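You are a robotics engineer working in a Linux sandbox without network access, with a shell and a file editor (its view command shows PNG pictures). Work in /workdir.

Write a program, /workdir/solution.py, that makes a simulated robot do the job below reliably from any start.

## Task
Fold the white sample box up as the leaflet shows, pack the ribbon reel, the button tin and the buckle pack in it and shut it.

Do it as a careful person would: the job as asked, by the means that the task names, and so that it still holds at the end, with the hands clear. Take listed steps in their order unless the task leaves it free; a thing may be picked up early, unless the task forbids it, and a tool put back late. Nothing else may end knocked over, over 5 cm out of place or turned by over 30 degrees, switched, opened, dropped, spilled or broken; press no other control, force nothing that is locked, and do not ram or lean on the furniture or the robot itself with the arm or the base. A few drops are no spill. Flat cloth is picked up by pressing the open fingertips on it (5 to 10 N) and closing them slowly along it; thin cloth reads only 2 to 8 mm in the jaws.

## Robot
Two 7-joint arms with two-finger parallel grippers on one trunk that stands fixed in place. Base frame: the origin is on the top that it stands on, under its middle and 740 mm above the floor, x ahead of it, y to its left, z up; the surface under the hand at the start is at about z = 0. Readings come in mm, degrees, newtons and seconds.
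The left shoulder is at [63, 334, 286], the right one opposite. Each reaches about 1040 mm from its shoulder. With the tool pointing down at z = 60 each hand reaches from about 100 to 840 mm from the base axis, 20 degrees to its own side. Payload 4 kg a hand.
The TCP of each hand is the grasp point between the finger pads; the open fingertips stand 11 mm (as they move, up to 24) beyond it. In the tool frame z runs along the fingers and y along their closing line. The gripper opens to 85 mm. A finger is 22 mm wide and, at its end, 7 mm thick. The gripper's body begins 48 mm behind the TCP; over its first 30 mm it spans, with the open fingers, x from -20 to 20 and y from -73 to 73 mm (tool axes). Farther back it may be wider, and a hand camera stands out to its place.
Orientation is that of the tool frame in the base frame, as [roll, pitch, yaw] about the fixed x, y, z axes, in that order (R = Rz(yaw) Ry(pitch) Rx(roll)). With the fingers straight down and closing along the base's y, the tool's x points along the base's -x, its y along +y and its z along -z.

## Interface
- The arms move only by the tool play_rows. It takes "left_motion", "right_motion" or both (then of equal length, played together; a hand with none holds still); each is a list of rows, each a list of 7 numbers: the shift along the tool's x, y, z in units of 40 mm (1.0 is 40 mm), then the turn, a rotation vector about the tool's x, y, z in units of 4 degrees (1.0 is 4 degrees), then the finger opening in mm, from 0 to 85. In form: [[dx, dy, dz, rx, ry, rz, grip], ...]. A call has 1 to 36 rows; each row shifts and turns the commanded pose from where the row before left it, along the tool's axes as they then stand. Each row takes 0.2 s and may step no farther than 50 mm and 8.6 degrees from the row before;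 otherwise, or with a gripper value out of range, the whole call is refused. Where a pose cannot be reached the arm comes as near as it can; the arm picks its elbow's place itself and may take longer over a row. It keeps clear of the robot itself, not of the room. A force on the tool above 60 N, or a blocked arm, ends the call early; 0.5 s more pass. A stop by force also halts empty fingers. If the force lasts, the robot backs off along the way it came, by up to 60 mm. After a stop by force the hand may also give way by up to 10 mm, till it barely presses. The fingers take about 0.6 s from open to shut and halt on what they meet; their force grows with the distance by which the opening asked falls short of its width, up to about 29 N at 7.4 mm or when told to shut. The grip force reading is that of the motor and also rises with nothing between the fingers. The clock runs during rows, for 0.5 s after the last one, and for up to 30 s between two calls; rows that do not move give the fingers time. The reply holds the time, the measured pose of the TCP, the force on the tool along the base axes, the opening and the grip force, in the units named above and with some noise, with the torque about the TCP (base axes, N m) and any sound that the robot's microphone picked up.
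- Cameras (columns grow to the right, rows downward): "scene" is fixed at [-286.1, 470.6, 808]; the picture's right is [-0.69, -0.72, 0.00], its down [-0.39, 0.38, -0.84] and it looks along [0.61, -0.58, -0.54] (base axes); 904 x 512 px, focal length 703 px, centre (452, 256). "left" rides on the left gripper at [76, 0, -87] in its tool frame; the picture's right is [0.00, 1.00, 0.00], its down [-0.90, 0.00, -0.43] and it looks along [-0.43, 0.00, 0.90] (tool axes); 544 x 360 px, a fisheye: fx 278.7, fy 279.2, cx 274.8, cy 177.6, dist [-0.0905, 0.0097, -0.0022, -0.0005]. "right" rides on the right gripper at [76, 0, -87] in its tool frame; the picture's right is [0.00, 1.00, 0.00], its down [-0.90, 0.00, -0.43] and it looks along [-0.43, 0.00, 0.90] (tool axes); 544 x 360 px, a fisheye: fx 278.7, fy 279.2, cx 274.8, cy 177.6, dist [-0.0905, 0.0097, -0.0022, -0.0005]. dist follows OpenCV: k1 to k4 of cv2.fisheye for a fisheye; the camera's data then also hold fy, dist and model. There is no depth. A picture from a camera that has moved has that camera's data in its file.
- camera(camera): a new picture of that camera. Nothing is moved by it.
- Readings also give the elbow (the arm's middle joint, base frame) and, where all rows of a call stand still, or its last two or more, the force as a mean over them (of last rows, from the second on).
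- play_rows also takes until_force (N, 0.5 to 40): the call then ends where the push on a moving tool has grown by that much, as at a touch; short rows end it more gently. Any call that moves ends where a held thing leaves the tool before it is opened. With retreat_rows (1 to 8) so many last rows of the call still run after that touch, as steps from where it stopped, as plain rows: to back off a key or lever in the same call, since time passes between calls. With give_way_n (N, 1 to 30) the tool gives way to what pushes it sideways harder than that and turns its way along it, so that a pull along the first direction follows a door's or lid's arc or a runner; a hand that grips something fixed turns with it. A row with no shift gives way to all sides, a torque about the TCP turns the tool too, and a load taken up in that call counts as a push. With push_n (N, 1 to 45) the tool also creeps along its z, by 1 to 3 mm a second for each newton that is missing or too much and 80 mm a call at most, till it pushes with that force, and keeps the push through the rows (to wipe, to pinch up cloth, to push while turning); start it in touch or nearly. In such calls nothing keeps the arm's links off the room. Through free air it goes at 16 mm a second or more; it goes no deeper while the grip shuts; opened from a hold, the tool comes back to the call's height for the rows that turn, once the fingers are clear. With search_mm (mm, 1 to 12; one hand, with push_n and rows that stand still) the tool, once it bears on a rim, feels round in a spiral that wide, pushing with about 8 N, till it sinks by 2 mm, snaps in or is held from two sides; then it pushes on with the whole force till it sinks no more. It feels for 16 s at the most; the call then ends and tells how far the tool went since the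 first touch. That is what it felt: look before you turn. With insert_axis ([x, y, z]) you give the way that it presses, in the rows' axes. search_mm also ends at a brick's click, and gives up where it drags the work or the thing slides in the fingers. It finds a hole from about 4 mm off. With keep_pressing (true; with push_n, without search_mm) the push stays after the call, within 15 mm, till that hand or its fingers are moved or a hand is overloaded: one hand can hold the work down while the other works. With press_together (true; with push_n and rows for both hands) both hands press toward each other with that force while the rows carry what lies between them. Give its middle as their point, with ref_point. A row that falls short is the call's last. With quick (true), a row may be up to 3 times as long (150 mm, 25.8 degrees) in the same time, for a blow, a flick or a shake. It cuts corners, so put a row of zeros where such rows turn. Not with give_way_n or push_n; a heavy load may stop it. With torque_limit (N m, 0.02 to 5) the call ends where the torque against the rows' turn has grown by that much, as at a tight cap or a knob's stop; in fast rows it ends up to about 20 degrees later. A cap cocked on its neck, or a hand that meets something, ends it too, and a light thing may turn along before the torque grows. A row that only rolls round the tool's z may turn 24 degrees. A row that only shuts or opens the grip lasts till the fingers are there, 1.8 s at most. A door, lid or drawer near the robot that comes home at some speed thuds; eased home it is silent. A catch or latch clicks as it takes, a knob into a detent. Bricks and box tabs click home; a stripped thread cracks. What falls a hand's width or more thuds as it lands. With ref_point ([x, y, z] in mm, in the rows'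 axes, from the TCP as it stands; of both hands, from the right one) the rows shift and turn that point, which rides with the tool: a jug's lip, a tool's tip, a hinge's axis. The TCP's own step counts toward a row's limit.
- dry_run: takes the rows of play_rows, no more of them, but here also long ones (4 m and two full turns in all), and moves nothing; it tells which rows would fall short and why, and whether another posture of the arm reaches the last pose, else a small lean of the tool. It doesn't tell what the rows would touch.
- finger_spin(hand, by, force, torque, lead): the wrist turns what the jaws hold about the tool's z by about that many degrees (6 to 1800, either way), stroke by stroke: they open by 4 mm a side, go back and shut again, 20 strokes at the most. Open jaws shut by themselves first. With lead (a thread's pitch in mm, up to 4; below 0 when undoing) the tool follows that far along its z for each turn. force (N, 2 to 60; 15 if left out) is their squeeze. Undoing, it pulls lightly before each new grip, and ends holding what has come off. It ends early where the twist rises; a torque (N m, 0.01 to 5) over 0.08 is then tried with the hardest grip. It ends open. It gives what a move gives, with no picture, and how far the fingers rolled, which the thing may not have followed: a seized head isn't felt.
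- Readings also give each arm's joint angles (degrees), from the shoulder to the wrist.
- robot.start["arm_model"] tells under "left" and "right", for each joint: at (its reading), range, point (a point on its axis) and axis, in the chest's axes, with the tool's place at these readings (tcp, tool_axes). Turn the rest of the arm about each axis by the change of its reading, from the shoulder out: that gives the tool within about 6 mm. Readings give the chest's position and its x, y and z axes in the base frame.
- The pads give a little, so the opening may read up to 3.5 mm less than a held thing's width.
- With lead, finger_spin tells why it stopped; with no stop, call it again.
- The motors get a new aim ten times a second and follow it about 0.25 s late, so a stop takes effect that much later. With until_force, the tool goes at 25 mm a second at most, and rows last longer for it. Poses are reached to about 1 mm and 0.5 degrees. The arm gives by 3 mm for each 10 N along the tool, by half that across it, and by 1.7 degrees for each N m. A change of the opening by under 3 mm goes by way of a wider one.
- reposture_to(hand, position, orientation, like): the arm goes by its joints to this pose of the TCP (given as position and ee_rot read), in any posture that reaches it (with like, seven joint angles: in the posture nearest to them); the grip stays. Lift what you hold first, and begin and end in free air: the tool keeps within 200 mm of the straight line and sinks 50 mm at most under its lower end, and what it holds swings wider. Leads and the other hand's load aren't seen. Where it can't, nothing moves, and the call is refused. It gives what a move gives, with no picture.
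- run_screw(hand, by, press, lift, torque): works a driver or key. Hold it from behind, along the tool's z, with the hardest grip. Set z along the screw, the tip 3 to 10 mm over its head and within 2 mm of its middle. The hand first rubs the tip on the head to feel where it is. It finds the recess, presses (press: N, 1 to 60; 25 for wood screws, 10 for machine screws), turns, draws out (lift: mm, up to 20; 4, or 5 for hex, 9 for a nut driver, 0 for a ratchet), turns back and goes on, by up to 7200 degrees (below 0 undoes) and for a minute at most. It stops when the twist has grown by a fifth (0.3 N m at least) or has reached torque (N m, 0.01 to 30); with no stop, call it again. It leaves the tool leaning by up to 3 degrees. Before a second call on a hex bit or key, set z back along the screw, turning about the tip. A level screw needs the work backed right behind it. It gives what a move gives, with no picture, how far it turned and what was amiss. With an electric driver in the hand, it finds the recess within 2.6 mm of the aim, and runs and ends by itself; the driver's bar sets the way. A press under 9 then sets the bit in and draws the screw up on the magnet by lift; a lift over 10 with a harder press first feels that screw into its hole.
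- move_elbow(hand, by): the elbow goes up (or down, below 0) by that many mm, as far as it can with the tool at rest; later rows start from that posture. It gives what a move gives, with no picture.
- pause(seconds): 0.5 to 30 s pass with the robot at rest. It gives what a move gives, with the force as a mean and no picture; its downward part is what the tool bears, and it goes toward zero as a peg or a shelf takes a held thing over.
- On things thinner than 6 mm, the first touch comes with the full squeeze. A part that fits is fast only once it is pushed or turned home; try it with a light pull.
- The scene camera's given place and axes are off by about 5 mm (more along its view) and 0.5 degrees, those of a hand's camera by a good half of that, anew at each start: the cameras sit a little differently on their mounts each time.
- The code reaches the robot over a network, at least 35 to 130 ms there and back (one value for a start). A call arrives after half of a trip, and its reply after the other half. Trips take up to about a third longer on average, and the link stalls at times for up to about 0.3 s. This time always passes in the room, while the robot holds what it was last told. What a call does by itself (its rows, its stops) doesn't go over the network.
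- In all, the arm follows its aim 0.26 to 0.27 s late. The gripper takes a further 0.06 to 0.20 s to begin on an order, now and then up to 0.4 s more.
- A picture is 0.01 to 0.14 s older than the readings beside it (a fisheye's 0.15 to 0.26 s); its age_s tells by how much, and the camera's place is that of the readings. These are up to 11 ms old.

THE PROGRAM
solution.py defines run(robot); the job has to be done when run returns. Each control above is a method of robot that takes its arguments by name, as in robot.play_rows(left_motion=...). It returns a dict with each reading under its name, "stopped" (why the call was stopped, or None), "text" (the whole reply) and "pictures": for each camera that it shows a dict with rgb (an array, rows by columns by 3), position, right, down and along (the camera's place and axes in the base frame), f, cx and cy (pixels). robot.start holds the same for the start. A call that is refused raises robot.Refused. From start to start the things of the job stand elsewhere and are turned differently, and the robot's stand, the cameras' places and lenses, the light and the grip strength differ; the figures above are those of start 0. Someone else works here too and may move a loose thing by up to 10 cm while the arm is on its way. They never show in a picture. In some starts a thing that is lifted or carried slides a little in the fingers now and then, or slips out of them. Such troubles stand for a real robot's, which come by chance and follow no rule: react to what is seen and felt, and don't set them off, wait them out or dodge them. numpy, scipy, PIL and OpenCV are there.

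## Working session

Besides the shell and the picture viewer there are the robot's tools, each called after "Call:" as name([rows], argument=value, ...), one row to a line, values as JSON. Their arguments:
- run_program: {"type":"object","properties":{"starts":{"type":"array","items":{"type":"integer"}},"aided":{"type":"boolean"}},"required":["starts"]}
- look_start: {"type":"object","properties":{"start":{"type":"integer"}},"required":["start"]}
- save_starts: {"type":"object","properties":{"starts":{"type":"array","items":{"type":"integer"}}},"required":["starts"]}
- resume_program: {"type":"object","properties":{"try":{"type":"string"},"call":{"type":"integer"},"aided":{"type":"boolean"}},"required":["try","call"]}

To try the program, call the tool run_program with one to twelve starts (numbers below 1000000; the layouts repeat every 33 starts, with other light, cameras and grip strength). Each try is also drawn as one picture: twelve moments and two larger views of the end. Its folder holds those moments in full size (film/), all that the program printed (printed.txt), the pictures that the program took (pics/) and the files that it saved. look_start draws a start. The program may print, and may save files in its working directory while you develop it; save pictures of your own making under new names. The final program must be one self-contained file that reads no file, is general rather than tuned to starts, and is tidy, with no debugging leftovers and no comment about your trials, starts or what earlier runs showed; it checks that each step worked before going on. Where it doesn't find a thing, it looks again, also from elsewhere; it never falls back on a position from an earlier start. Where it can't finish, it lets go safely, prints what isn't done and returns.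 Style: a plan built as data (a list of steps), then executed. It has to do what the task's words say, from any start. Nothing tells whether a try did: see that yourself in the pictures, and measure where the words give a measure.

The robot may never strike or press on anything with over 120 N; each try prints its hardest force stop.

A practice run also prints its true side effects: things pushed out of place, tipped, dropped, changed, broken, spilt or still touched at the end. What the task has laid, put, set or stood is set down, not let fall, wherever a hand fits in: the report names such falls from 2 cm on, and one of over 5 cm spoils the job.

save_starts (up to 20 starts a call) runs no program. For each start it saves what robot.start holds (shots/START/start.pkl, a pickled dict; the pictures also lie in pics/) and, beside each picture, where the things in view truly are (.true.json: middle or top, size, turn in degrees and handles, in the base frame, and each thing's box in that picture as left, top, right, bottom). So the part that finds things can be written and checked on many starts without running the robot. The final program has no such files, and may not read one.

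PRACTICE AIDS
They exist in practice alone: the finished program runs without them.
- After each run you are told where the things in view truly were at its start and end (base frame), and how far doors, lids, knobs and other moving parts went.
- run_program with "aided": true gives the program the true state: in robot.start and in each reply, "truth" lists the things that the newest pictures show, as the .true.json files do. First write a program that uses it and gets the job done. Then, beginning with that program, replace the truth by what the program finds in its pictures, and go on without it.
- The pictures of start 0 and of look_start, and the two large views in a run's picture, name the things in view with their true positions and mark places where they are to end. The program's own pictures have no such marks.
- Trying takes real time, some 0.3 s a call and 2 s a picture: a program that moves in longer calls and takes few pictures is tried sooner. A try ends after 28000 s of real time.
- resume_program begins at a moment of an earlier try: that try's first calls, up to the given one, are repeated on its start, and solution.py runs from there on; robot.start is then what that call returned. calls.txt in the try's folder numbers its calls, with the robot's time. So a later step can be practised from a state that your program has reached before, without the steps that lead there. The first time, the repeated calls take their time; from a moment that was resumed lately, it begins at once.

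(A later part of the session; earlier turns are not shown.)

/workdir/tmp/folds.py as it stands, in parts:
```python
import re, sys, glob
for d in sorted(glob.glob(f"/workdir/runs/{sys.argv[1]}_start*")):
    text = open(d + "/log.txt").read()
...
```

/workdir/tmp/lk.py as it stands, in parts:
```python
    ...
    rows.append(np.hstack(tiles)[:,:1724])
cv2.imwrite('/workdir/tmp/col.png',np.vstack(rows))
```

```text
truly, at the end (base frame, mm): white sample box wall top middle [209.0, 6.0, 53.0], turned to 90.4 degrees (shut 90.0, open 0.0); white sample box front wall middle [207.0, 4.0, 27.0], turned to 89.4 degrees (shut 90.0, open 0.0); white sample box inner wall middle [212.0, 9.0, 27.0], turned to 88.8 degrees (shut 90.0, open 0.0); white sample box lid flap middle [215.0, 13.0, 25.0], turned to 85.1 degrees (shut 90.0, open 0.0); white sample box back wall middle [324.0, 133.0, 27.0], turned to 87.7 degrees (shut 90.0, open 0.0); white sample box right lid wing middle [335.0, 12.0, 29.0], turned to 98.4 degrees (shut 90.0, open 0.0); white sample box right side middle [337.0, 3.0, 27.0], turned to 89.9 degrees (shut 90.0, open 0.0); white sample box lid middle [270.0, 73.0, 49.0], turned to 94.6 degrees (shut 90.0, open 0.0); white sample box left lid wing middle [202.0, 132.0, 29.0], turned to 98.1 degrees (shut 90.0, open 0.0); white sample box left side middle [194.0, 133.0, 27.0], turned to 90.4 degrees (shut 90.0, open 0.0); trimmings board middle [155.0, -184.0, 5.0], turned 87.0 degrees; teal t-shirt middle [-178.0, -254.0, 36.0]
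truly, parts that move: white sample box right front ear turns from 90 (shut) to 0 (open) degrees: -0 at the start, -68.3 to 142.5 on the way, 89.6 at the end; white sample box wall top turns from 90 (shut) to 0 (open) degrees: -0 at the start, -0 to 96.8 on the way, 90.4 at the end; white sample box front wall turns from 90 (shut) to 0 (open) degrees: -0 at the start, -0 to 91.2 on the way, 89.4 at the end; white sample box inner wall turns from 90 (shut) to 0 (open) degrees: -0 at the start, -0 to 109.2 on the way, 88.8 at the end; white sample box right side turns from 90 (shut) to 0 (open) degrees: 0 at the start, 0 to 157.8 on the way, 89.9 at the end; white sample box left front ear turns from 90 (shut) to 0 (open) degrees: -0 at the start, -77.3 to 151.6 on the way, 89.6 at the end; white sample box right back ear turns from 90 (shut) to 0 (open) degrees: 0 at the start, -68.3 to 156.4 on the way, 89.5 at the end; white sample box left side turns from 90 (shut) to 0 (open) degrees: 0 at the start, 0 to 160.6 on the way, 90.4 at the end
The box is folded, packed and shut.

start 237: the program ran to its end; ended at 925 s after 654 calls; force stops 0; side effects: none; picture: runs/101_start237/film.png
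truly, at the start (base frame, mm): white sample box middle [327.0, 454.0, 2.0], turned 103.0 degrees; ribbon reel middle [534.0, 698.0, 19.0], turned -124.0 degrees; white sample box inside top [326.0, 454.0, 3.0], turned 103.0 degrees; button tin middle [604.0, 650.0, 18.0], turned -124.0 degrees; buckle pack middle [685.0, 595.0, 18.0], turned -124.0 degrees; white sample box right front ear middle [409.0, 599.0, 2.0], turned to -0.0 degrees (shut 90.0, open 0.0); white sample box inner wall middle [492.0, 493.0, 2.0], turned to -0.0 degrees (shut 90.0, open 0.0); white sample box wall top middle [465.0, 486.0, 2.0], turned to -0.0 degrees (shut 90.0, open 0.0); white sample box front wall middle [437.0, 480.0, 2.0], turned to -0.0 degrees (shut 90.0, open 0.0); trimmings board middle [612.0, 645.0, 5.0], turned -124.0 degrees; sample box leaflet middle [531.0, 201.0, 133.0], turned -137.0 degrees; white sample box right side middle [299.0, 573.0, 2.0], turned to 0.0 degrees (shut 90.0, open 0.0); white sample box left front ear middle [465.0, 361.0, 2.0], turned to -0.0 degrees (shut 90.0, open 0.0); white sample box right back ear middle [191.0, 547.0, 2.0], turned to 0.0 degrees (shut 90.0, open 0.0); white sample box left side middle [355.0, 335.0, 2.0], turned to -0.0 degrees (shut 90.0, open 0.0); white sample box back wall middle [218.0, 428.0, 2.0], turned to -0.0 degrees (shut 90.0, open 0.0)
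truly, at the end (base frame, mm): white sample box back wall middle [323.0, 402.0, 27.0], turned to 87.7 degrees (shut 90.0, open 0.0); white sample box lid middle [280.0, 334.0, 49.0], turned to 94.6 degrees (shut 90.0, open 0.0); white sample box left lid wing middle [203.0, 378.0, 29.0], turned to 98.2 degrees (shut 90.0, open 0.0); white sample box left side middle [195.0, 378.0, 27.0], turned to 90.3 degrees (shut 90.0, open 0.0); white sample box right side middle [358.0, 277.0, 27.0], turned to 90.9 degrees (shut 90.0, open 0.0); white sample box wall top middle [232.0, 257.0, 52.0], turned to 92.8 degrees (shut 90.0, open 0.0); white sample box lid flap middle [237.0, 264.0, 25.0], turned to 85.1 degrees (shut 90.0, open 0.0); white sample box inner wall middle [234.0, 260.0, 27.0], turned to 86.4 degrees (shut 90.0, open 0.0); white sample box front wall middle [230.0, 254.0, 27.0], turned to 89.5 degrees (shut 90.0, open 0.0); sample box leaflet middle [531.0, 201.0, 133.0], turned -137.0 degrees; trimmings board middle [612.0, 645.0, 5.0], turned -124.0 degrees
truly, parts that move: white sample box right front ear turns from 90 (shut) to 0 (open) degrees: -0 at the start, -71.9 to 140.6 on the way, 89.6 at the end; white sample box inner wall turns from 90 (shut) to 0 (open) degrees: -0 at the start, -1.6 to 108.6 on the way, 86.4 at the end; white sample box wall top turns from 90 (shut) to 0 (open) degrees: -0 at the start, -0 to 97 on the way, 92.8 at the end; white sample box front wall turns from 90 (shut) to 0 (open) degrees: -0 at the start, -0.1 to 91.6 on the way, 89.5 at the end; white sample box right side turns from 90 (shut) to 0 (open) degrees: 0 at the start, 0 to 159 on the way, 90.9 at the end; white sample box left front ear turns from 90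 (shut) to 0 (open) degrees: -0 at the start, -74.4 to 146.4 on the way, 89.6 at the end; white sample box right back ear turns from 90 (shut) to 0 (open) degrees: 0 at the start, -71.9 to 155 on the way, 89.5 at the end; white sample box left side turns from 90 (shut) to 0 (open) degrees: -0 at the start, -0 to 159.7 on the way, 90.3 at the end
The box is folded, packed and shut.

start 242: the program ran to its end; ended at 861 s after 625 calls; force stops 1, the hardest at 60 N; side effects: none; picture: runs/101_start242/film.png
truly, at the start (base frame, mm): white sample box middle [168.0, 135.0, 2.0], turned 9.0 degrees; ribbon reel middle [266.0, -120.0, 19.0], turned 114.0 degrees; white sample box inside top [168.0, 137.0, 3.0], turned 9.0 degrees; button tin middle [188.0, -155.0, 18.0], turned 114.0 degrees; buckle pack middle [99.0, -195.0, 18.0], turned 114.0 degrees; white sample box right side middle [289.0, 154.0, 2.0], turned to 0.0 degrees (shut 90.0, open 0.0); white sample box right front ear middle [306.0, 43.0, 2.0], turned to -0.0 degrees (shut 90.0, open 0.0); white sample box right back ear middle [272.0, 264.0, 2.0], turned to 0.0 degrees (shut 90.0, open 0.0); white sample box front wall middle [185.0, 24.0, 2.0], turned to -0.0 degrees (shut 90.0, open 0.0); white sample box wall top middle [190.0, -4.0, 2.0], turned to -0.0 degrees (shut 90.0, open 0.0); white sample box right lid wing middle [245.0, 372.0, 2.0], turned to 0.0 degrees (shut 90.0, open 0.0); white sample box inner wall middle [194.0, -32.0, 2.0], turned to -0.0 degrees (shut 90.0, open 0.0); white sample box back wall middle [151.0, 246.0, 2.0], turned to -0.0 degrees (shut 90.0, open 0.0)
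truly, at the end (base frame, mm): white sample box wall top middle [210.0, 387.0, 52.0], turned to 92.3 degrees (shut 90.0, open 0.0); white sample box back wall middle [273.0, 228.0, 27.0], turned to 87.7 degrees (shut 90.0, open 0.0); white sample box left side middle [330.0, 345.0, 27.0], turned to 90.1 degrees (shut 90.0, open 0.0); white sample box left lid wing middle [325.0, 338.0, 29.0], turned to 97.7 degrees (shut 90.0, open 0.0); white sample box front wall middle [209.0, 390.0, 27.0], turned to 89.5 degrees (shut 90.0, open 0.0); white sample box lid flap middle [213.0, 379.0, 25.0], turned to 85.1 degrees (shut 90.0, open 0.0); white sample box lid middle [243.0, 303.0, 49.0], turned to 94.6 degrees (shut 90.0, open 0.0); white sample box right side middle [151.0, 274.0, 27.0], turned to 90.0 degrees (shut 90.0, open 0.0); trimmings board middle [179.0, -159.0, 5.0], turned 114.0 degrees
truly, parts that move: white sample box right side turns from 90 (shut) to 0 (open) degrees: 0 at the start, 0 to 157.8 on the way, 90 at the end; white sample box right front ear turns from 90 (shut) to 0 (open) degrees: -0 at the start, -68.2 to 144.7 on the way, 89.6 at the end; white sample box right back ear turns from 90 (shut) to 0 (open) degrees: 0 at the start, -68.1 to 155.1 on the way, 89.5 at the end; white sample box front wall turns from 90 (shut) to 0 (open) degrees: -0 at the start, -0 to 90.8 on the way, 89.5 at the end; white sample box wall top turns from 90 (shut) to 0 (open) degrees: -0 at the start, -0 to 97.5 on the way, 92.3 at the end; white sample box right lid wing turns from 90 (shut) to 0 (open) degrees: 0 at the start, 0 to 166.7 on the way, 96.2 at the end; white sample box inner wall turns from 90 (shut) to 0 (open) degrees: -0 at the start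, -0 to 109.1 on the way, 86.9 at the end; white sample box back wall turns from 90 (shut) to 0 (open) degrees: -0 at the start, -0.2 to 90.5 on the way, 87.7 at the end
The box is folded, packed and shut.
```

```bash
cd /workdir; ls runs/101_start212/film; cat > tmp/ends.py <<'E'
import cv2,glob,sys,numpy as np
rows=[]
for d in sorted(glob.glob(f'/workdir/runs/{sys.argv[1]}_start*')):
    fs=sorted(glob.glob(d+'/film/*.png')); 
    im=cv2.imread(d+'/film.png')
    fs=[f for f in fs if cv2.imread(f).shape==cv2.imread(fs[0]).shape]
    a,b=(cv2.resize(cv2.imread(f),(480,270),interpolation=cv2.INTER_AREA) for f in (fs[0],fs[11] if len(fs)>11 else fs[-1]))
    cv2.putText(a,d.split('start')[-1],(5,25),0,0.8,(0,0,255),2); rows.append(np.hstack([a,b]))
if len(rows)%2: rows.append(rows[0]*0)
cv2.imwrite('/workdir/tmp/col.png',np.vstack([np.hstack(rows[i:i+2]) for i in range(0,len(rows),2)]))
E
python3 tmp/ends.py 101
```

```text
00_0s.png
01_128s.png
02_345s.png
03_516s.png
04_689s.png
05_796s.png
06_909s.png
07_1096s.png
08_1210s.png
09_1245s.png
10_1277s.png
11_1345s.png
```

View /workdir/tmp/col.png

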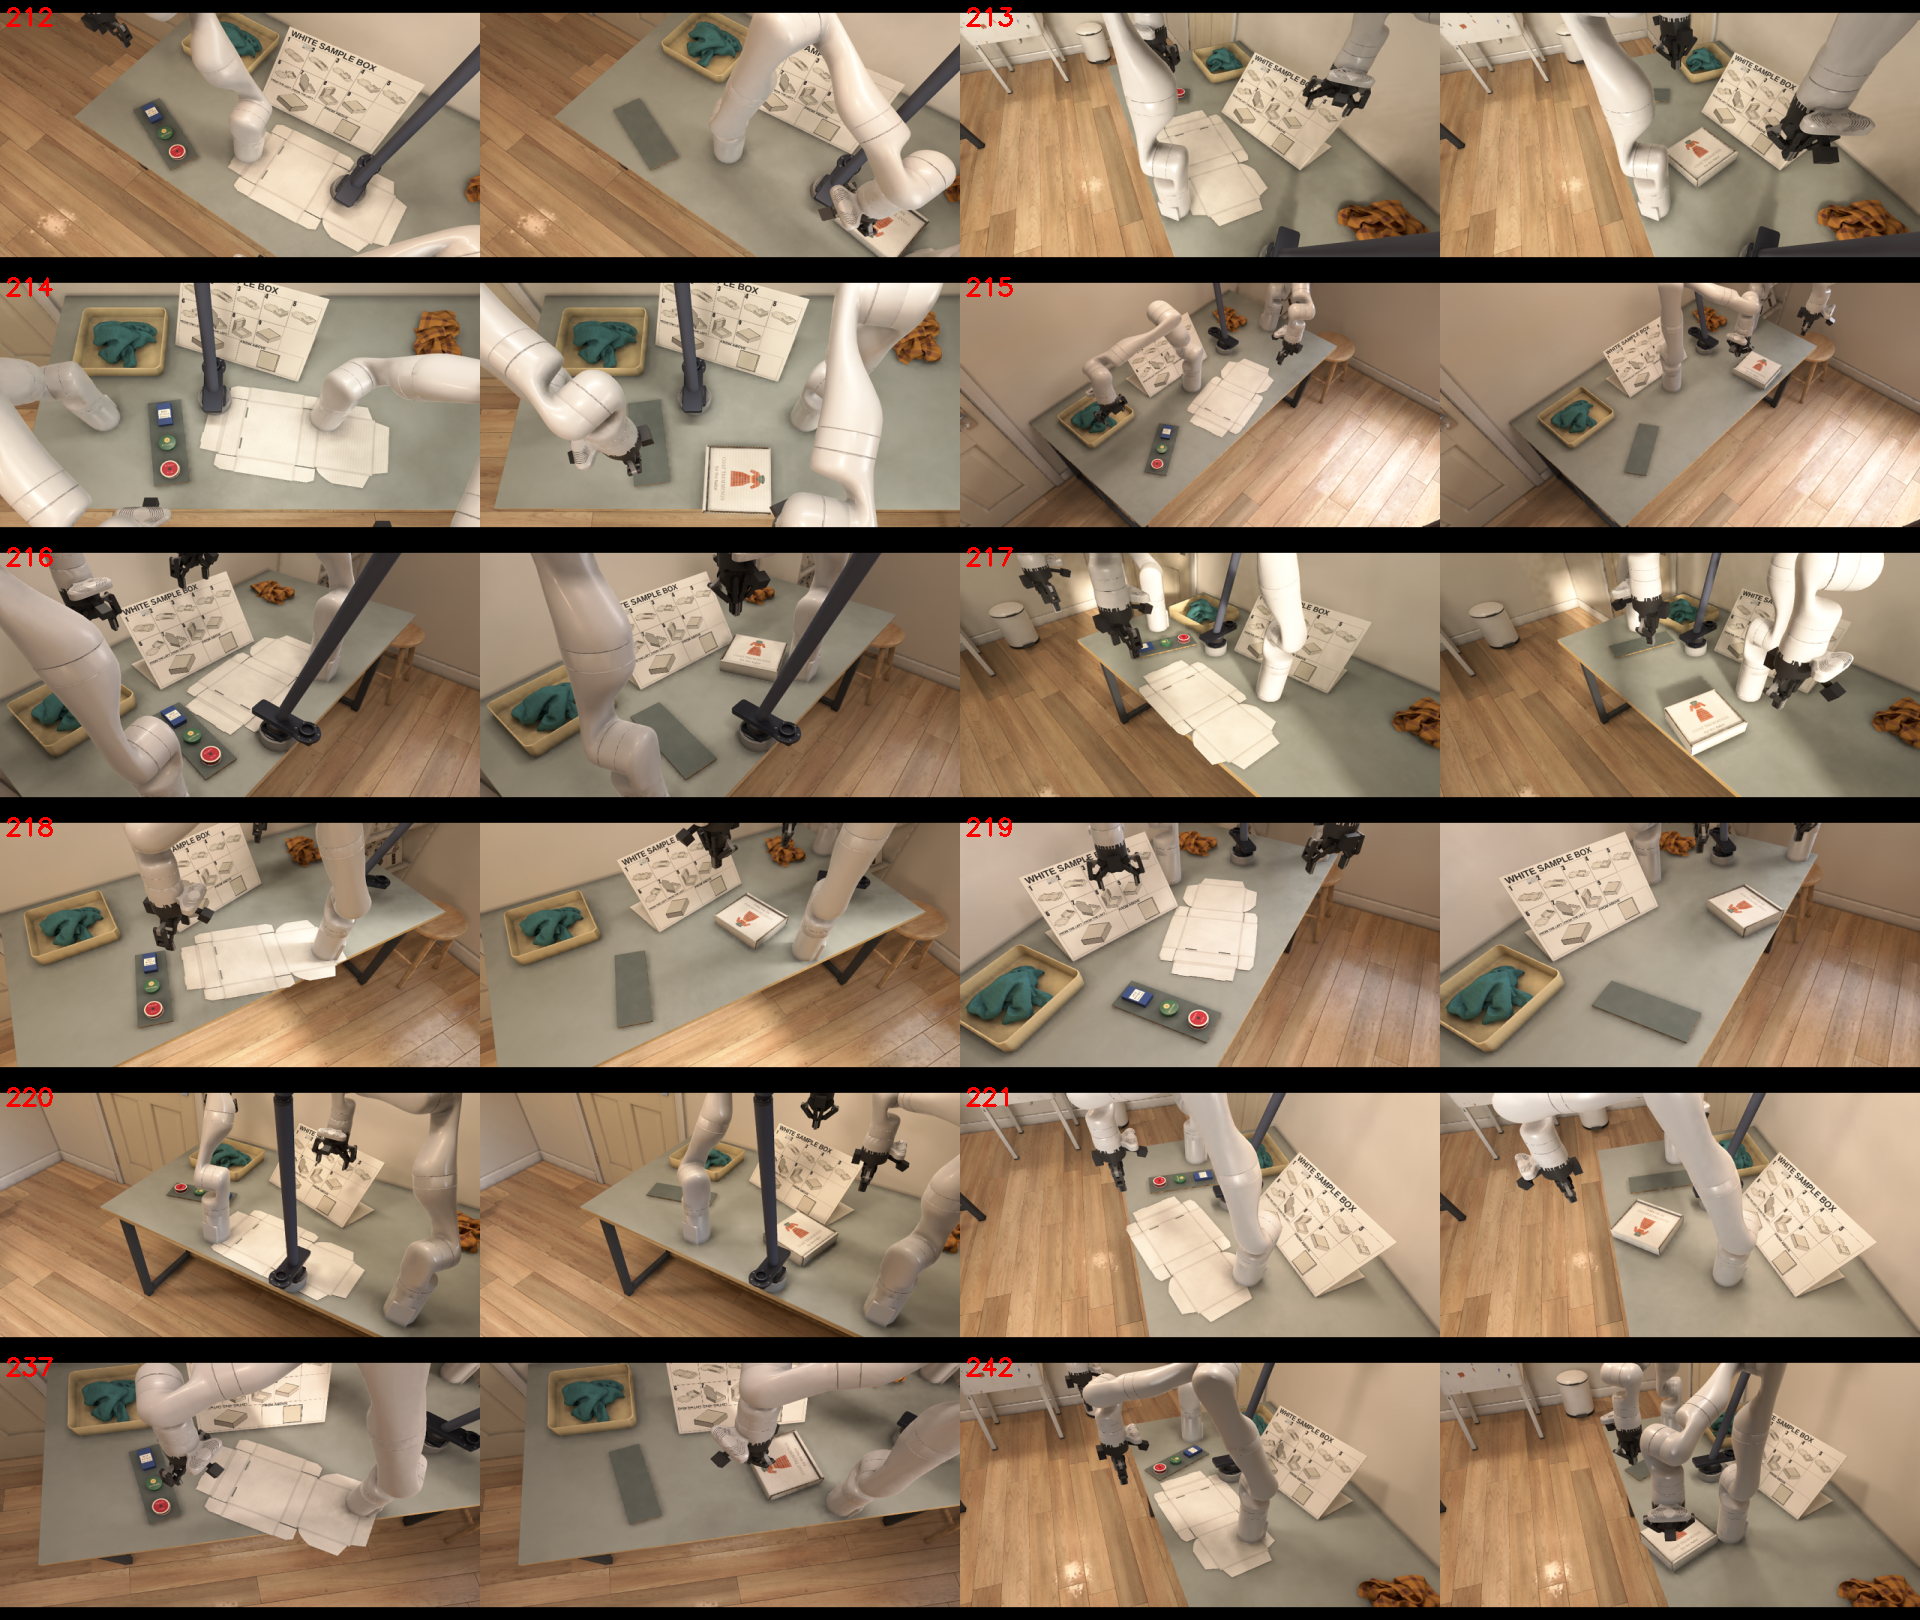

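Call:
run_program(starts=[222,223,224,225,226,227,228,229,230,231,233,234], aided=false)

```text
start 222: the program ran to its end; ended at 820 s after 562 calls; force stops 0; side effects: none; picture: runs/102_start222/film.png
truly, at the start (base frame, mm): white sample box middle [313.0, 445.0, 2.0], turned 142.0 degrees; ribbon reel middle [729.0, 587.0, 19.0], turned 49.0 degrees; white sample box inside top [312.0, 443.0, 3.0], turned 142.0 degrees; button tin middle [665.0, 643.0, 18.0], turned 49.0 degrees; buckle pack middle [591.0, 707.0, 18.0], turned 49.0 degrees; white sample box inner wall middle [417.0, 578.0, 2.0], turned to -0.0 degrees (shut 90.0, open 0.0); white sample box wall top middle [400.0, 556.0, 2.0], turned to -0.0 degrees (shut 90.0, open 0.0); white sample box front wall middle [382.0, 533.0, 2.0], turned to -0.0 degrees (shut 90.0, open 0.0); white sample box right front ear middle [286.0, 608.0, 2.0], turned to -0.0 degrees (shut 90.0, open 0.0); sample box leaflet middle [580.0, 182.0, 133.0], turned -131.0 degrees; white sample box left front ear middle [478.0, 458.0, 2.0], turned to -0.0 degrees (shut 90.0, open 0.0); white sample box left lid wing middle [264.0, 200.0, 2.0], turned to 0.0 degrees (shut 90.0, open 0.0); white sample box right side middle [217.0, 520.0, 2.0], turned to 0.0 degrees (shut 90.0, open 0.0); trimmings board middle [658.0, 649.0, 5.0], turned 49.0 degrees; white sample box left side middle [409.0, 370.0, 2.0], turned to 0.0 degrees (shut 90.0, open 0.0); white sample box left back ear middle [340.0, 282.0, 2.0], turned to 0.0 degrees (shut 90.0, open 0.0)
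truly, at the end (base frame, mm): white sample box wall top middle [245.0, 212.0, 52.0], turned to 92.6 degrees (shut 90.0, open 0.0); white sample box back wall middle [352.0, 346.0, 27.0], turned to 87.7 degrees (shut 90.0, open 0.0); white sample box front wall middle [243.0, 210.0, 27.0], turned to 89.5 degrees (shut 90.0, open 0.0); white sample box lid middle [302.0, 283.0, 49.0], turned to 94.6 degrees (shut 90.0, open 0.0); white sample box inner wall middle [248.0, 215.0, 27.0], turned to 86.6 degrees (shut 90.0, open 0.0); white sample box lid flap middle [251.0, 219.0, 25.0], turned to 85.1 degrees (shut 90.0, open 0.0); white sample box left side middle [222.0, 338.0, 27.0], turned to 89.9 degrees (shut 90.0, open 0.0); white sample box right side middle [373.0, 218.0, 27.0], turned to 90.2 degrees (shut 90.0, open 0.0); sample box leaflet middle [580.0, 182.0, 133.0], turned -131.0 degrees
truly, parts that move: white sample box inner wall turns from 90 (shut) to 0 (open) degrees: -0 at the start, -1.6 to 109.3 on the way, 86.6 at the end; white sample box wall top turns from 90 (shut) to 0 (open) degrees: -0 at the start, -0 to 95.3 on the way, 92.6 at the end; white sample box front wall turns from 90 (shut) to 0 (open) degrees: -0 at the start, -0.1 to 92.1 on the way, 89.5 at the end; white sample box right front ear turns from 90 (shut) to 0 (open) degrees: -0 at the start, -75.2 to 140.6 on the way, 89.6 at the end; white sample box left front ear turns from 90 (shut) to 0 (open) degrees: -0 at the start, -59.2 to 145.2 on the way, 89.6 at the end; white sample box left lid wing turns from 90 (shut) to 0 (open) degrees: 0 at the start, 0 to 167.9 on the way, 97.4 at the end; white sample box right side turns from 90 (shut) to 0 (open) degrees: 0 at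 the start, 0 to 159.9 on the way, 90.2 at the end; white sample box left side turns from 90 (shut) to 0 (open) degrees: 0 at the start, 0 to 155.2 on the way, 89.9 at the end
The box is folded, packed and shut.

start 223: the program ran to its end; ended at 782 s after 525 calls; force stops 0; side effects: none; picture: runs/102_start223/film.png
truly, at the start (base frame, mm): white sample box middle [504.0, -284.0, 2.0], turned 29.0 degrees; ribbon reel middle [742.0, -441.0, 19.0], turned 125.0 degrees; white sample box inside top [503.0, -283.0, 3.0], turned 29.0 degrees; button tin middle [673.0, -490.0, 18.0], turned 125.0 degrees; buckle pack middle [593.0, -547.0, 18.0], turned 125.0 degrees; sample box leaflet middle [249.0, -569.0, 133.0], turned 148.0 degrees; white sample box left front ear middle [452.0, -442.0, 2.0], turned to -0.0 degrees (shut 90.0, open 0.0); white sample box inner wall middle [587.0, -433.0, 2.0], turned to -0.0 degrees (shut 90.0, open 0.0); white sample box wall top middle [573.0, -408.0, 2.0], turned to -0.0 degrees (shut 90.0, open 0.0); trimmings board middle [664.0, -496.0, 5.0], turned 125.0 degrees; white sample box lid flap middle [347.0, -3.0, 2.0], turned to 0.0 degrees (shut 90.0, open 0.0); white sample box front wall middle [559.0, -383.0, 2.0], turned to -0.0 degrees (shut 90.0, open 0.0); white sample box lid middle [397.0, -93.0, 2.0], turned to 0.0 degrees (shut 90.0, open 0.0); white sample box right lid wing middle [493.0, -36.0, 2.0], turned to 0.0 degrees (shut 90.0, open 0.0); white sample box left lid wing middle [298.0, -144.0, 2.0], turned to 0.0 degrees (shut 90.0, open 0.0); white sample box left side middle [397.0, -344.0, 2.0], turned to 0.0 degrees (shut 90.0, open 0.0)
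truly, at the end (base frame, mm): white sample box middle [407.0, -97.0, 2.0], turned -165.0 degrees; white sample box wall top middle [386.0, -16.0, 52.0], turned to 92.9 degrees (shut 90.0, open 0.0); white sample box lid middle [409.0, -103.0, 49.0], turned to 94.6 degrees (shut 90.0, open 0.0); white sample box back wall middle [430.0, -181.0, 27.0], turned to 87.7 degrees (shut 90.0, open 0.0); white sample box front wall middle [385.0, -13.0, 27.0], turned to 89.5 degrees (shut 90.0, open 0.0); white sample box right side middle [314.0, -122.0, 27.0], turned to 90.4 degrees (shut 90.0, open 0.0); white sample box inner wall middle [387.0, -20.0, 27.0], turned to 86.3 degrees (shut 90.0, open 0.0); white sample box left lid wing middle [494.0, -78.0, 30.0], turned to 99.8 degrees (shut 90.0, open 0.0); white sample box left side middle [500.0, -72.0, 27.0], turned to 90.4 degrees (shut 90.0, open 0.0); sample box leaflet middle [249.0, -569.0, 133.0], turned 148.0 degrees
truly, parts that move: white sample box left front ear turns from 90 (shut) to 0 (open) degrees: -0 at the start, -77.1 to 143.4 on the way, 89.6 at the end; white sample box inner wall turns from 90 (shut) to 0 (open) degrees: -0 at the start, -1.6 to 107.9 on the way, 86.3 at the end; white sample box wall top turns from 90 (shut) to 0 (open) degrees: -0 at the start, -0 to 97.8 on the way, 92.9 at the end; white sample box lid flap turns from 90 (shut) to 0 (open) degrees: 0 at the start, 0 to 115.5 on the way, 85.1 at the end; white sample box front wall turns from 90 (shut) to 0 (open) degrees: -0 at the start, -0.1 to 92.4 on the way, 89.5 at the end; white sample box lid turns from 90 (shut) to 0 (open) degrees: 0 at the start, -1.8 to 94.6 on the way, 94.6 at the end; white sample box right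 lid wing turns from 90 (shut) to 0 (open) degrees: 0 at the start, 0 to 169.5 on the way, 98.7 at the end; white sample box left lid wing turns from 90 (shut) to 0 (open) degrees: 0 at the start, 0 to 172 on the way, 99.8 at the end
The box is folded, packed and shut.

start 224: the program ran to its end; ended at 881 s after 625 calls; force stops 0; side effects: none; picture: runs/102_start224/film.png
truly, at the start (base frame, mm): white sample box middle [288.0, 441.0, 2.0], turned 121.0 degrees; ribbon reel middle [628.0, 611.0, 19.0], turned 48.0 degrees; white sample box inside top [287.0, 440.0, 3.0], turned 121.0 degrees; button tin middle [566.0, 668.0, 18.0], turned 48.0 degrees; buckle pack middle [493.0, 735.0, 18.0], turned 48.0 degrees; sample box leaflet middle [529.0, 180.0, 133.0], turned -131.0 degrees; white sample box front wall middle [384.0, 500.0, 2.0], turned to -0.0 degrees (shut 90.0, open 0.0); white sample box wall top middle [409.0, 515.0, 2.0], turned to -0.0 degrees (shut 90.0, open 0.0); white sample box inner wall middle [433.0, 529.0, 2.0], turned to -0.0 degrees (shut 90.0, open 0.0); white sample box right front ear middle [320.0, 604.0, 2.0], turned to -0.0 degrees (shut 90.0, open 0.0); white sample box left front ear middle [448.0, 396.0, 2.0], turned to -0.0 degrees (shut 90.0, open 0.0); white sample box right side middle [224.0, 545.0, 2.0], turned to -0.0 degrees (shut 90.0, open 0.0); white sample box left side middle [352.0, 337.0, 2.0], turned to 0.0 degrees (shut 90.0, open 0.0); checked neckerchief middle [228.0, -255.0, 21.0]; white sample box back wall middle [192.0, 382.0, 2.0], turned to -0.0 degrees (shut 90.0, open 0.0); white sample box left back ear middle [256.0, 279.0, 2.0], turned to 0.0 degrees (shut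 90.0, open 0.0)
truly, at the end (base frame, mm): white sample box wall top middle [237.0, 208.0, 52.0], turned to 92.4 degrees (shut 90.0, open 0.0); white sample box front wall middle [235.0, 206.0, 27.0], turned to 89.5 degrees (shut 90.0, open 0.0); white sample box inner wall middle [239.0, 212.0, 27.0], turned to 86.8 degrees (shut 90.0, open 0.0); white sample box back wall middle [329.0, 353.0, 27.0], turned to 87.7 degrees (shut 90.0, open 0.0); white sample box lid middle [285.0, 285.0, 49.0], turned to 94.6 degrees (shut 90.0, open 0.0); white sample box left side middle [200.0, 331.0, 27.0], turned to 90.3 degrees (shut 90.0, open 0.0); white sample box right side middle [363.0, 227.0, 27.0], turned to 90.3 degrees (shut 90.0, open 0.0); checked neckerchief middle [228.0, -255.0, 21.0]; sample box leaflet middle [529.0, 180.0, 133.0], turned -131.0 degrees
truly, parts that move: white sample box front wall turns from 90 (shut) to 0 (open) degrees: -0 at the start, -0.1 to 91.8 on the way, 89.5 at the end; white sample box wall top turns from 90 (shut) to 0 (open) degrees: -0 at the start, -0 to 97.8 on the way, 92.4 at the end; white sample box inner wall turns from 90 (shut) to 0 (open) degrees: -0 at the start, -1.6 to 109 on the way, 86.8 at the end; white sample box right front ear turns from 90 (shut) to 0 (open) degrees: -0 at the start, -73.9 to 144.3 on the way, 89.6 at the end; white sample box left front ear turns from 90 (shut) to 0 (open) degrees: -0 at the start, -72.1 to 141.3 on the way, 89.6 at the end; white sample box right side turns from 90 (shut) to 0 (open) degrees: -0 at the start, -0 to 159.5 on the way, 90.3 at the end; white sample box left side turns from 90 (shut) to 0 (open) degrees: 0 at the start, 0 to 159 on the way, 90.3 at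 the end; white sample box back wall turns from 90 (shut) to 0 (open) degrees: -0 at the start, -0.2 to 90.6 on the way, 87.7 at the end
The box is folded, packed and shut.

start 225: the program ran to its end; ended at 828 s after 538 calls; force stops 0; side effects: none; picture: runs/102_start225/film.png
truly, at the start (base frame, mm): white sample box middle [448.0, -323.0, 2.0], turned 69.0 degrees; ribbon reel middle [914.0, -548.0, 19.0], turned 54.0 degrees; white sample box inside top [446.0, -322.0, 3.0], turned 69.0 degrees; button tin middle [846.0, -497.0, 18.0], turned 54.0 degrees; buckle pack middle [767.0, -439.0, 18.0], turned 54.0 degrees; white sample box left side middle [404.0, -437.0, 2.0], turned to 0.0 degrees (shut 90.0, open 0.0); sample box leaflet middle [263.0, -600.0, 133.0], turned 137.0 degrees; white sample box right back ear middle [387.0, -169.0, 2.0], turned to 0.0 degrees (shut 90.0, open 0.0); white sample box left front ear middle [509.0, -477.0, 2.0], turned to -0.0 degrees (shut 90.0, open 0.0); white sample box right lid wing middle [280.0, -139.0, 2.0], turned to 0.0 degrees (shut 90.0, open 0.0); white sample box left back ear middle [299.0, -397.0, 2.0], turned to 0.0 degrees (shut 90.0, open 0.0); white sample box front wall middle [552.0, -363.0, 2.0], turned to -0.0 degrees (shut 90.0, open 0.0); white sample box wall top middle [579.0, -374.0, 2.0], turned to -0.0 degrees (shut 90.0, open 0.0); white sample box right side middle [492.0, -209.0, 2.0], turned to 0.0 degrees (shut 90.0, open 0.0); white sample box inner wall middle [606.0, -384.0, 2.0], turned to -0.0 degrees (shut 90.0, open 0.0); white sample box back wall middle [343.0, -283.0, 2.0], turned to -0.0 degrees (shut 90.0, open 0.0)
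truly, at the end (base frame, mm): white sample box wall top middle [431.0, -69.0, 52.0], turned to 92.9 degrees (shut 90.0, open 0.0); white sample box front wall middle [431.0, -65.0, 27.0], turned to 89.5 degrees (shut 90.0, open 0.0); white sample box inner wall middle [432.0, -72.0, 27.0], turned to 86.3 degrees (shut 90.0, open 0.0); white sample box lid middle [440.0, -159.0, 49.0], turned to 94.6 degrees (shut 90.0, open 0.0); white sample box right side middle [343.0, -161.0, 27.0], turned to 90.2 degrees (shut 90.0, open 0.0); white sample box left lid wing middle [528.0, -148.0, 30.0], turned to 99.3 degrees (shut 90.0, open 0.0); white sample box left side middle [535.0, -143.0, 27.0], turned to 90.1 degrees (shut 90.0, open 0.0); white sample box back wall middle [448.0, -239.0, 27.0], turned to 87.7 degrees (shut 90.0, open 0.0)
truly, parts that move: white sample box left side turns from 90 (shut) to 0 (open) degrees: 0 at the start, 0 to 158.8 on the way, 90.1 at the end; white sample box right back ear turns from 90 (shut) to 0 (open) degrees: 0 at the start, -71.8 to 156.4 on the way, 89.5 at the end; white sample box left front ear turns from 90 (shut) to 0 (open) degrees: -0 at the start, -71.5 to 137.1 on the way, 89.6 at the end; white sample box right lid wing turns from 90 (shut) to 0 (open) degrees: 0 at the start, 0 to 166 on the way, 97 at the end; white sample box left back ear turns from 90 (shut) to 0 (open) degrees: 0 at the start, -71.4 to 155.2 on the way, 89.5 at the end; white sample box front wall turns from 90 (shut) to 0 (open) degrees: -0 at the start, -0 to 92.9 on the way, 89.5 at the end; white sample box wall top turns from 90 (shut) to 0 (open) degrees: -0 at the start, -0 to 97.7 on the way, 92.9 at the end; white sample box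 right side turns from 90 (shut) to 0 (open) degrees: 0 at the start, 0 to 158.9 on the way, 90.2 at the end
The box is folded, packed and shut.

start 226: the program ran to its end; ended at 756 s after 513 calls; force stops 0; side effects: none; picture: runs/102_start226/film.png
truly, at the start (base frame, mm): white sample box middle [499.0, -244.0, 2.0], turned 6.0 degrees; ribbon reel middle [789.0, -525.0, 19.0], turned 122.0 degrees; white sample box inside top [499.0, -242.0, 3.0], turned 6.0 degrees; button tin middle [716.0, -570.0, 18.0], turned 122.0 degrees; buckle pack middle [633.0, -622.0, 18.0], turned 122.0 degrees; sample box leaflet middle [279.0, -593.0, 133.0], turned 136.0 degrees; white sample box right lid wing middle [587.0, -11.0, 2.0], turned to 0.0 degrees (shut 90.0, open 0.0); white sample box lid middle [476.0, -26.0, 2.0], turned to -0.0 degrees (shut 90.0, open 0.0); white sample box lid flap middle [465.0, 76.0, 2.0], turned to 0.0 degrees (shut 90.0, open 0.0); white sample box right back ear middle [608.0, -120.0, 2.0], turned to 0.0 degrees (shut 90.0, open 0.0); white sample box back wall middle [487.0, -133.0, 2.0], turned to -0.0 degrees (shut 90.0, open 0.0); white sample box inner wall middle [517.0, -413.0, 2.0], turned to -0.0 degrees (shut 90.0, open 0.0); white sample box wall top middle [514.0, -385.0, 2.0], turned to -0.0 degrees (shut 90.0, open 0.0); white sample box left front ear middle [390.0, -369.0, 2.0], turned to -0.0 degrees (shut 90.0, open 0.0); white sample box left lid wing middle [364.0, -35.0, 2.0], turned to 0.0 degrees (shut 90.0, open 0.0); white sample box front wall middle [511.0, -356.0, 2.0], turned to -0.0 degrees (shut 90.0, open 0.0)
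truly, at the end (base frame, mm): white sample box back wall middle [453.0, -280.0, 27.0], turned to 87.7 degrees (shut 90.0, open 0.0); white sample box wall top middle [370.0, -130.0, 52.0], turned to 92.9 degrees (shut 90.0, open 0.0); white sample box lid middle [414.0, -209.0, 49.0], turned to 94.6 degrees (shut 90.0, open 0.0); white sample box left side middle [495.0, -156.0, 27.0], turned to 90.2 degrees (shut 90.0, open 0.0); white sample box left lid wing middle [491.0, -164.0, 29.0], turned to 98.5 degrees (shut 90.0, open 0.0); white sample box front wall middle [369.0, -127.0, 27.0], turned to 89.5 degrees (shut 90.0, open 0.0); white sample box inner wall middle [372.0, -133.0, 27.0], turned to 86.3 degrees (shut 90.0, open 0.0); white sample box lid flap middle [374.0, -137.0, 25.0], turned to 85.1 degrees (shut 90.0, open 0.0); white sample box right side middle [326.0, -249.0, 27.0], turned to 90.2 degrees (shut 90.0, open 0.0); sample box leaflet middle [279.0, -593.0, 133.0], turned 136.0 degrees; trimmings board middle [708.0, -575.0, 5.0], turned 122.0 degrees
truly, parts that move: white sample box right lid wing turns from 90 (shut) to 0 (open) degrees: 0 at the start, 0 to 167.7 on the way, 97.5 at the end; white sample box lid turns from 90 (shut) to 0 (open) degrees: -0 at the start, -1.8 to 94.6 on the way, 94.6 at the end; white sample box lid flap turns from 90 (shut) to 0 (open) degrees: 0 at the start, 0 to 116.7 on the way, 85.1 at the end; white sample box right back ear turns from 90 (shut) to 0 (open) degrees: 0 at the start, -71 to 153.8 on the way, 89.5 at the end; white sample box back wall turns from 90 (shut) to 0 (open) degrees: -0 at the start, -0.2 to 90.5 on the way, 87.7 at the end; white sample box inner wall turns from 90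 (shut) to 0 (open) degrees: -0 at the start, -1.6 to 109.2 on the way, 86.3 at the end; white sample box wall top turns from 90 (shut) to 0 (open) degrees: -0 at the start, -0 to 97.7 on the way, 92.9 at the end; white sample box left front ear turns from 90 (shut) to 0 (open) degrees: -0 at the start, -71.8 to 143.1 on the way, 89.6 at the end
The box is folded, packed and shut.

start 227: the program ran to its end; ended at 812 s after 560 calls; force stops 0; side effects: none; picture: runs/102_start227/film.png
truly, at the start (base frame, mm): white sample box middle [521.0, -331.0, 2.0], turned 11.0 degrees; ribbon reel middle [684.0, -570.0, 19.0], turned -46.0 degrees; white sample box inside top [520.0, -329.0, 3.0], turned 11.0 degrees; button tin middle [745.0, -511.0, 18.0], turned -46.0 degrees; buckle pack middle [815.0, -442.0, 18.0], turned -46.0 degrees; white sample box lid flap middle [459.0, -15.0, 2.0], turned to 0.0 degrees (shut 90.0, open 0.0); white sample box left lid wing middle [368.0, -134.0, 2.0], turned to 0.0 degrees (shut 90.0, open 0.0); white sample box lid middle [479.0, -116.0, 2.0], turned to -0.0 degrees (shut 90.0, open 0.0); sample box leaflet middle [279.0, -523.0, 133.0], turned 118.0 degrees; white sample box left front ear middle [423.0, -465.0, 2.0], turned to -0.0 degrees (shut 90.0, open 0.0); white sample box left back ear middle [380.0, -245.0, 2.0], turned to 0.0 degrees (shut 90.0, open 0.0); white sample box right lid wing middle [588.0, -91.0, 2.0], turned to 0.0 degrees (shut 90.0, open 0.0); white sample box back wall middle [499.0, -221.0, 2.0], turned to -0.0 degrees (shut 90.0, open 0.0); white sample box left side middle [401.0, -354.0, 2.0], turned to 0.0 degrees (shut 90.0, open 0.0); white sample box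 front wall middle [542.0, -441.0, 2.0], turned to -0.0 degrees (shut 90.0, open 0.0); white sample box wall top middle [548.0, -469.0, 2.0], turned to -0.0 degrees (shut 90.0, open 0.0)
truly, at the end (base frame, mm): white sample box middle [387.0, -153.0, 2.0], turned -140.0 degrees; white sample box back wall middle [443.0, -221.0, 27.0], turned to 87.7 degrees (shut 90.0, open 0.0); white sample box lid middle [392.0, -159.0, 49.0], turned to 94.6 degrees (shut 90.0, open 0.0); white sample box wall top middle [334.0, -89.0, 52.0], turned to 93.2 degrees (shut 90.0, open 0.0); white sample box front wall middle [332.0, -86.0, 27.0], turned to 89.5 degrees (shut 90.0, open 0.0); white sample box inner wall middle [337.0, -92.0, 27.0], turned to 86.0 degrees (shut 90.0, open 0.0); white sample box left side middle [462.0, -92.0, 27.0], turned to 90.4 degrees (shut 90.0, open 0.0); white sample box right side middle [313.0, -215.0, 27.0], turned to 90.3 degrees (shut 90.0, open 0.0); sample box leaflet middle [279.0, -523.0, 133.0], turned 118.0 degrees
truly, parts that move: white sample box lid flap turns from 90 (shut) to 0 (open) degrees: 0 at the start, 0 to 115.2 on the way, 85.1 at the end; white sample box left lid wing turns from 90 (shut) to 0 (open) degrees: 0 at the start, 0 to 168.7 on the way, 97.5 at the end; white sample box lid turns from 90 (shut) to 0 (open) degrees: -0 at the start, -0.5 to 94.6 on the way, 94.6 at the end; white sample box left front ear turns from 90 (shut) to 0 (open) degrees: -0 at the start, -73 to 139.9 on the way, 89.6 at the end; white sample box left back ear turns from 90 (shut) to 0 (open) degrees: 0 at the start, -73 to 156.8 on the way, 89.5 at the end; white sample box right lid wing turns from 90 (shut) to 0 (open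) degrees: 0 at the start, 0 to 167.2 on the way, 97.6 at the end; white sample box back wall turns from 90 (shut) to 0 (open) degrees: -0 at the start, -0.2 to 90.5 on the way, 87.7 at the end; white sample box left side turns from 90 (shut) to 0 (open) degrees: 0 at the start, 0 to 159.3 on the way, 90.4 at the end
The box is folded, packed and shut.

start 228: the program ran to its end; ended at 1084 s after 712 calls; force stops 0; side effects: none; picture: runs/102_start228/film.png
truly, at the start (base frame, mm): white sample box middle [214.0, 146.0, 2.0], turned 10.0 degrees; ribbon reel middle [234.0, -208.0, 19.0], turned 88.0 degrees; white sample box inside top [213.0, 147.0, 3.0], turned 10.0 degrees; button tin middle [149.0, -204.0, 18.0], turned 88.0 degrees; buckle pack middle [51.0, -200.0, 18.0], turned 88.0 degrees; white sample box right front ear middle [353.0, 56.0, 2.0], turned to -0.0 degrees (shut 90.0, open 0.0); white sample box right side middle [334.0, 167.0, 2.0], turned to 0.0 degrees (shut 90.0, open 0.0); trimmings board middle [139.0, -204.0, 5.0], turned 88.0 degrees; white sample box inner wall middle [243.0, -21.0, 2.0], turned to -0.0 degrees (shut 90.0, open 0.0); white sample box right back ear middle [315.0, 277.0, 2.0], turned to 0.0 degrees (shut 90.0, open 0.0)
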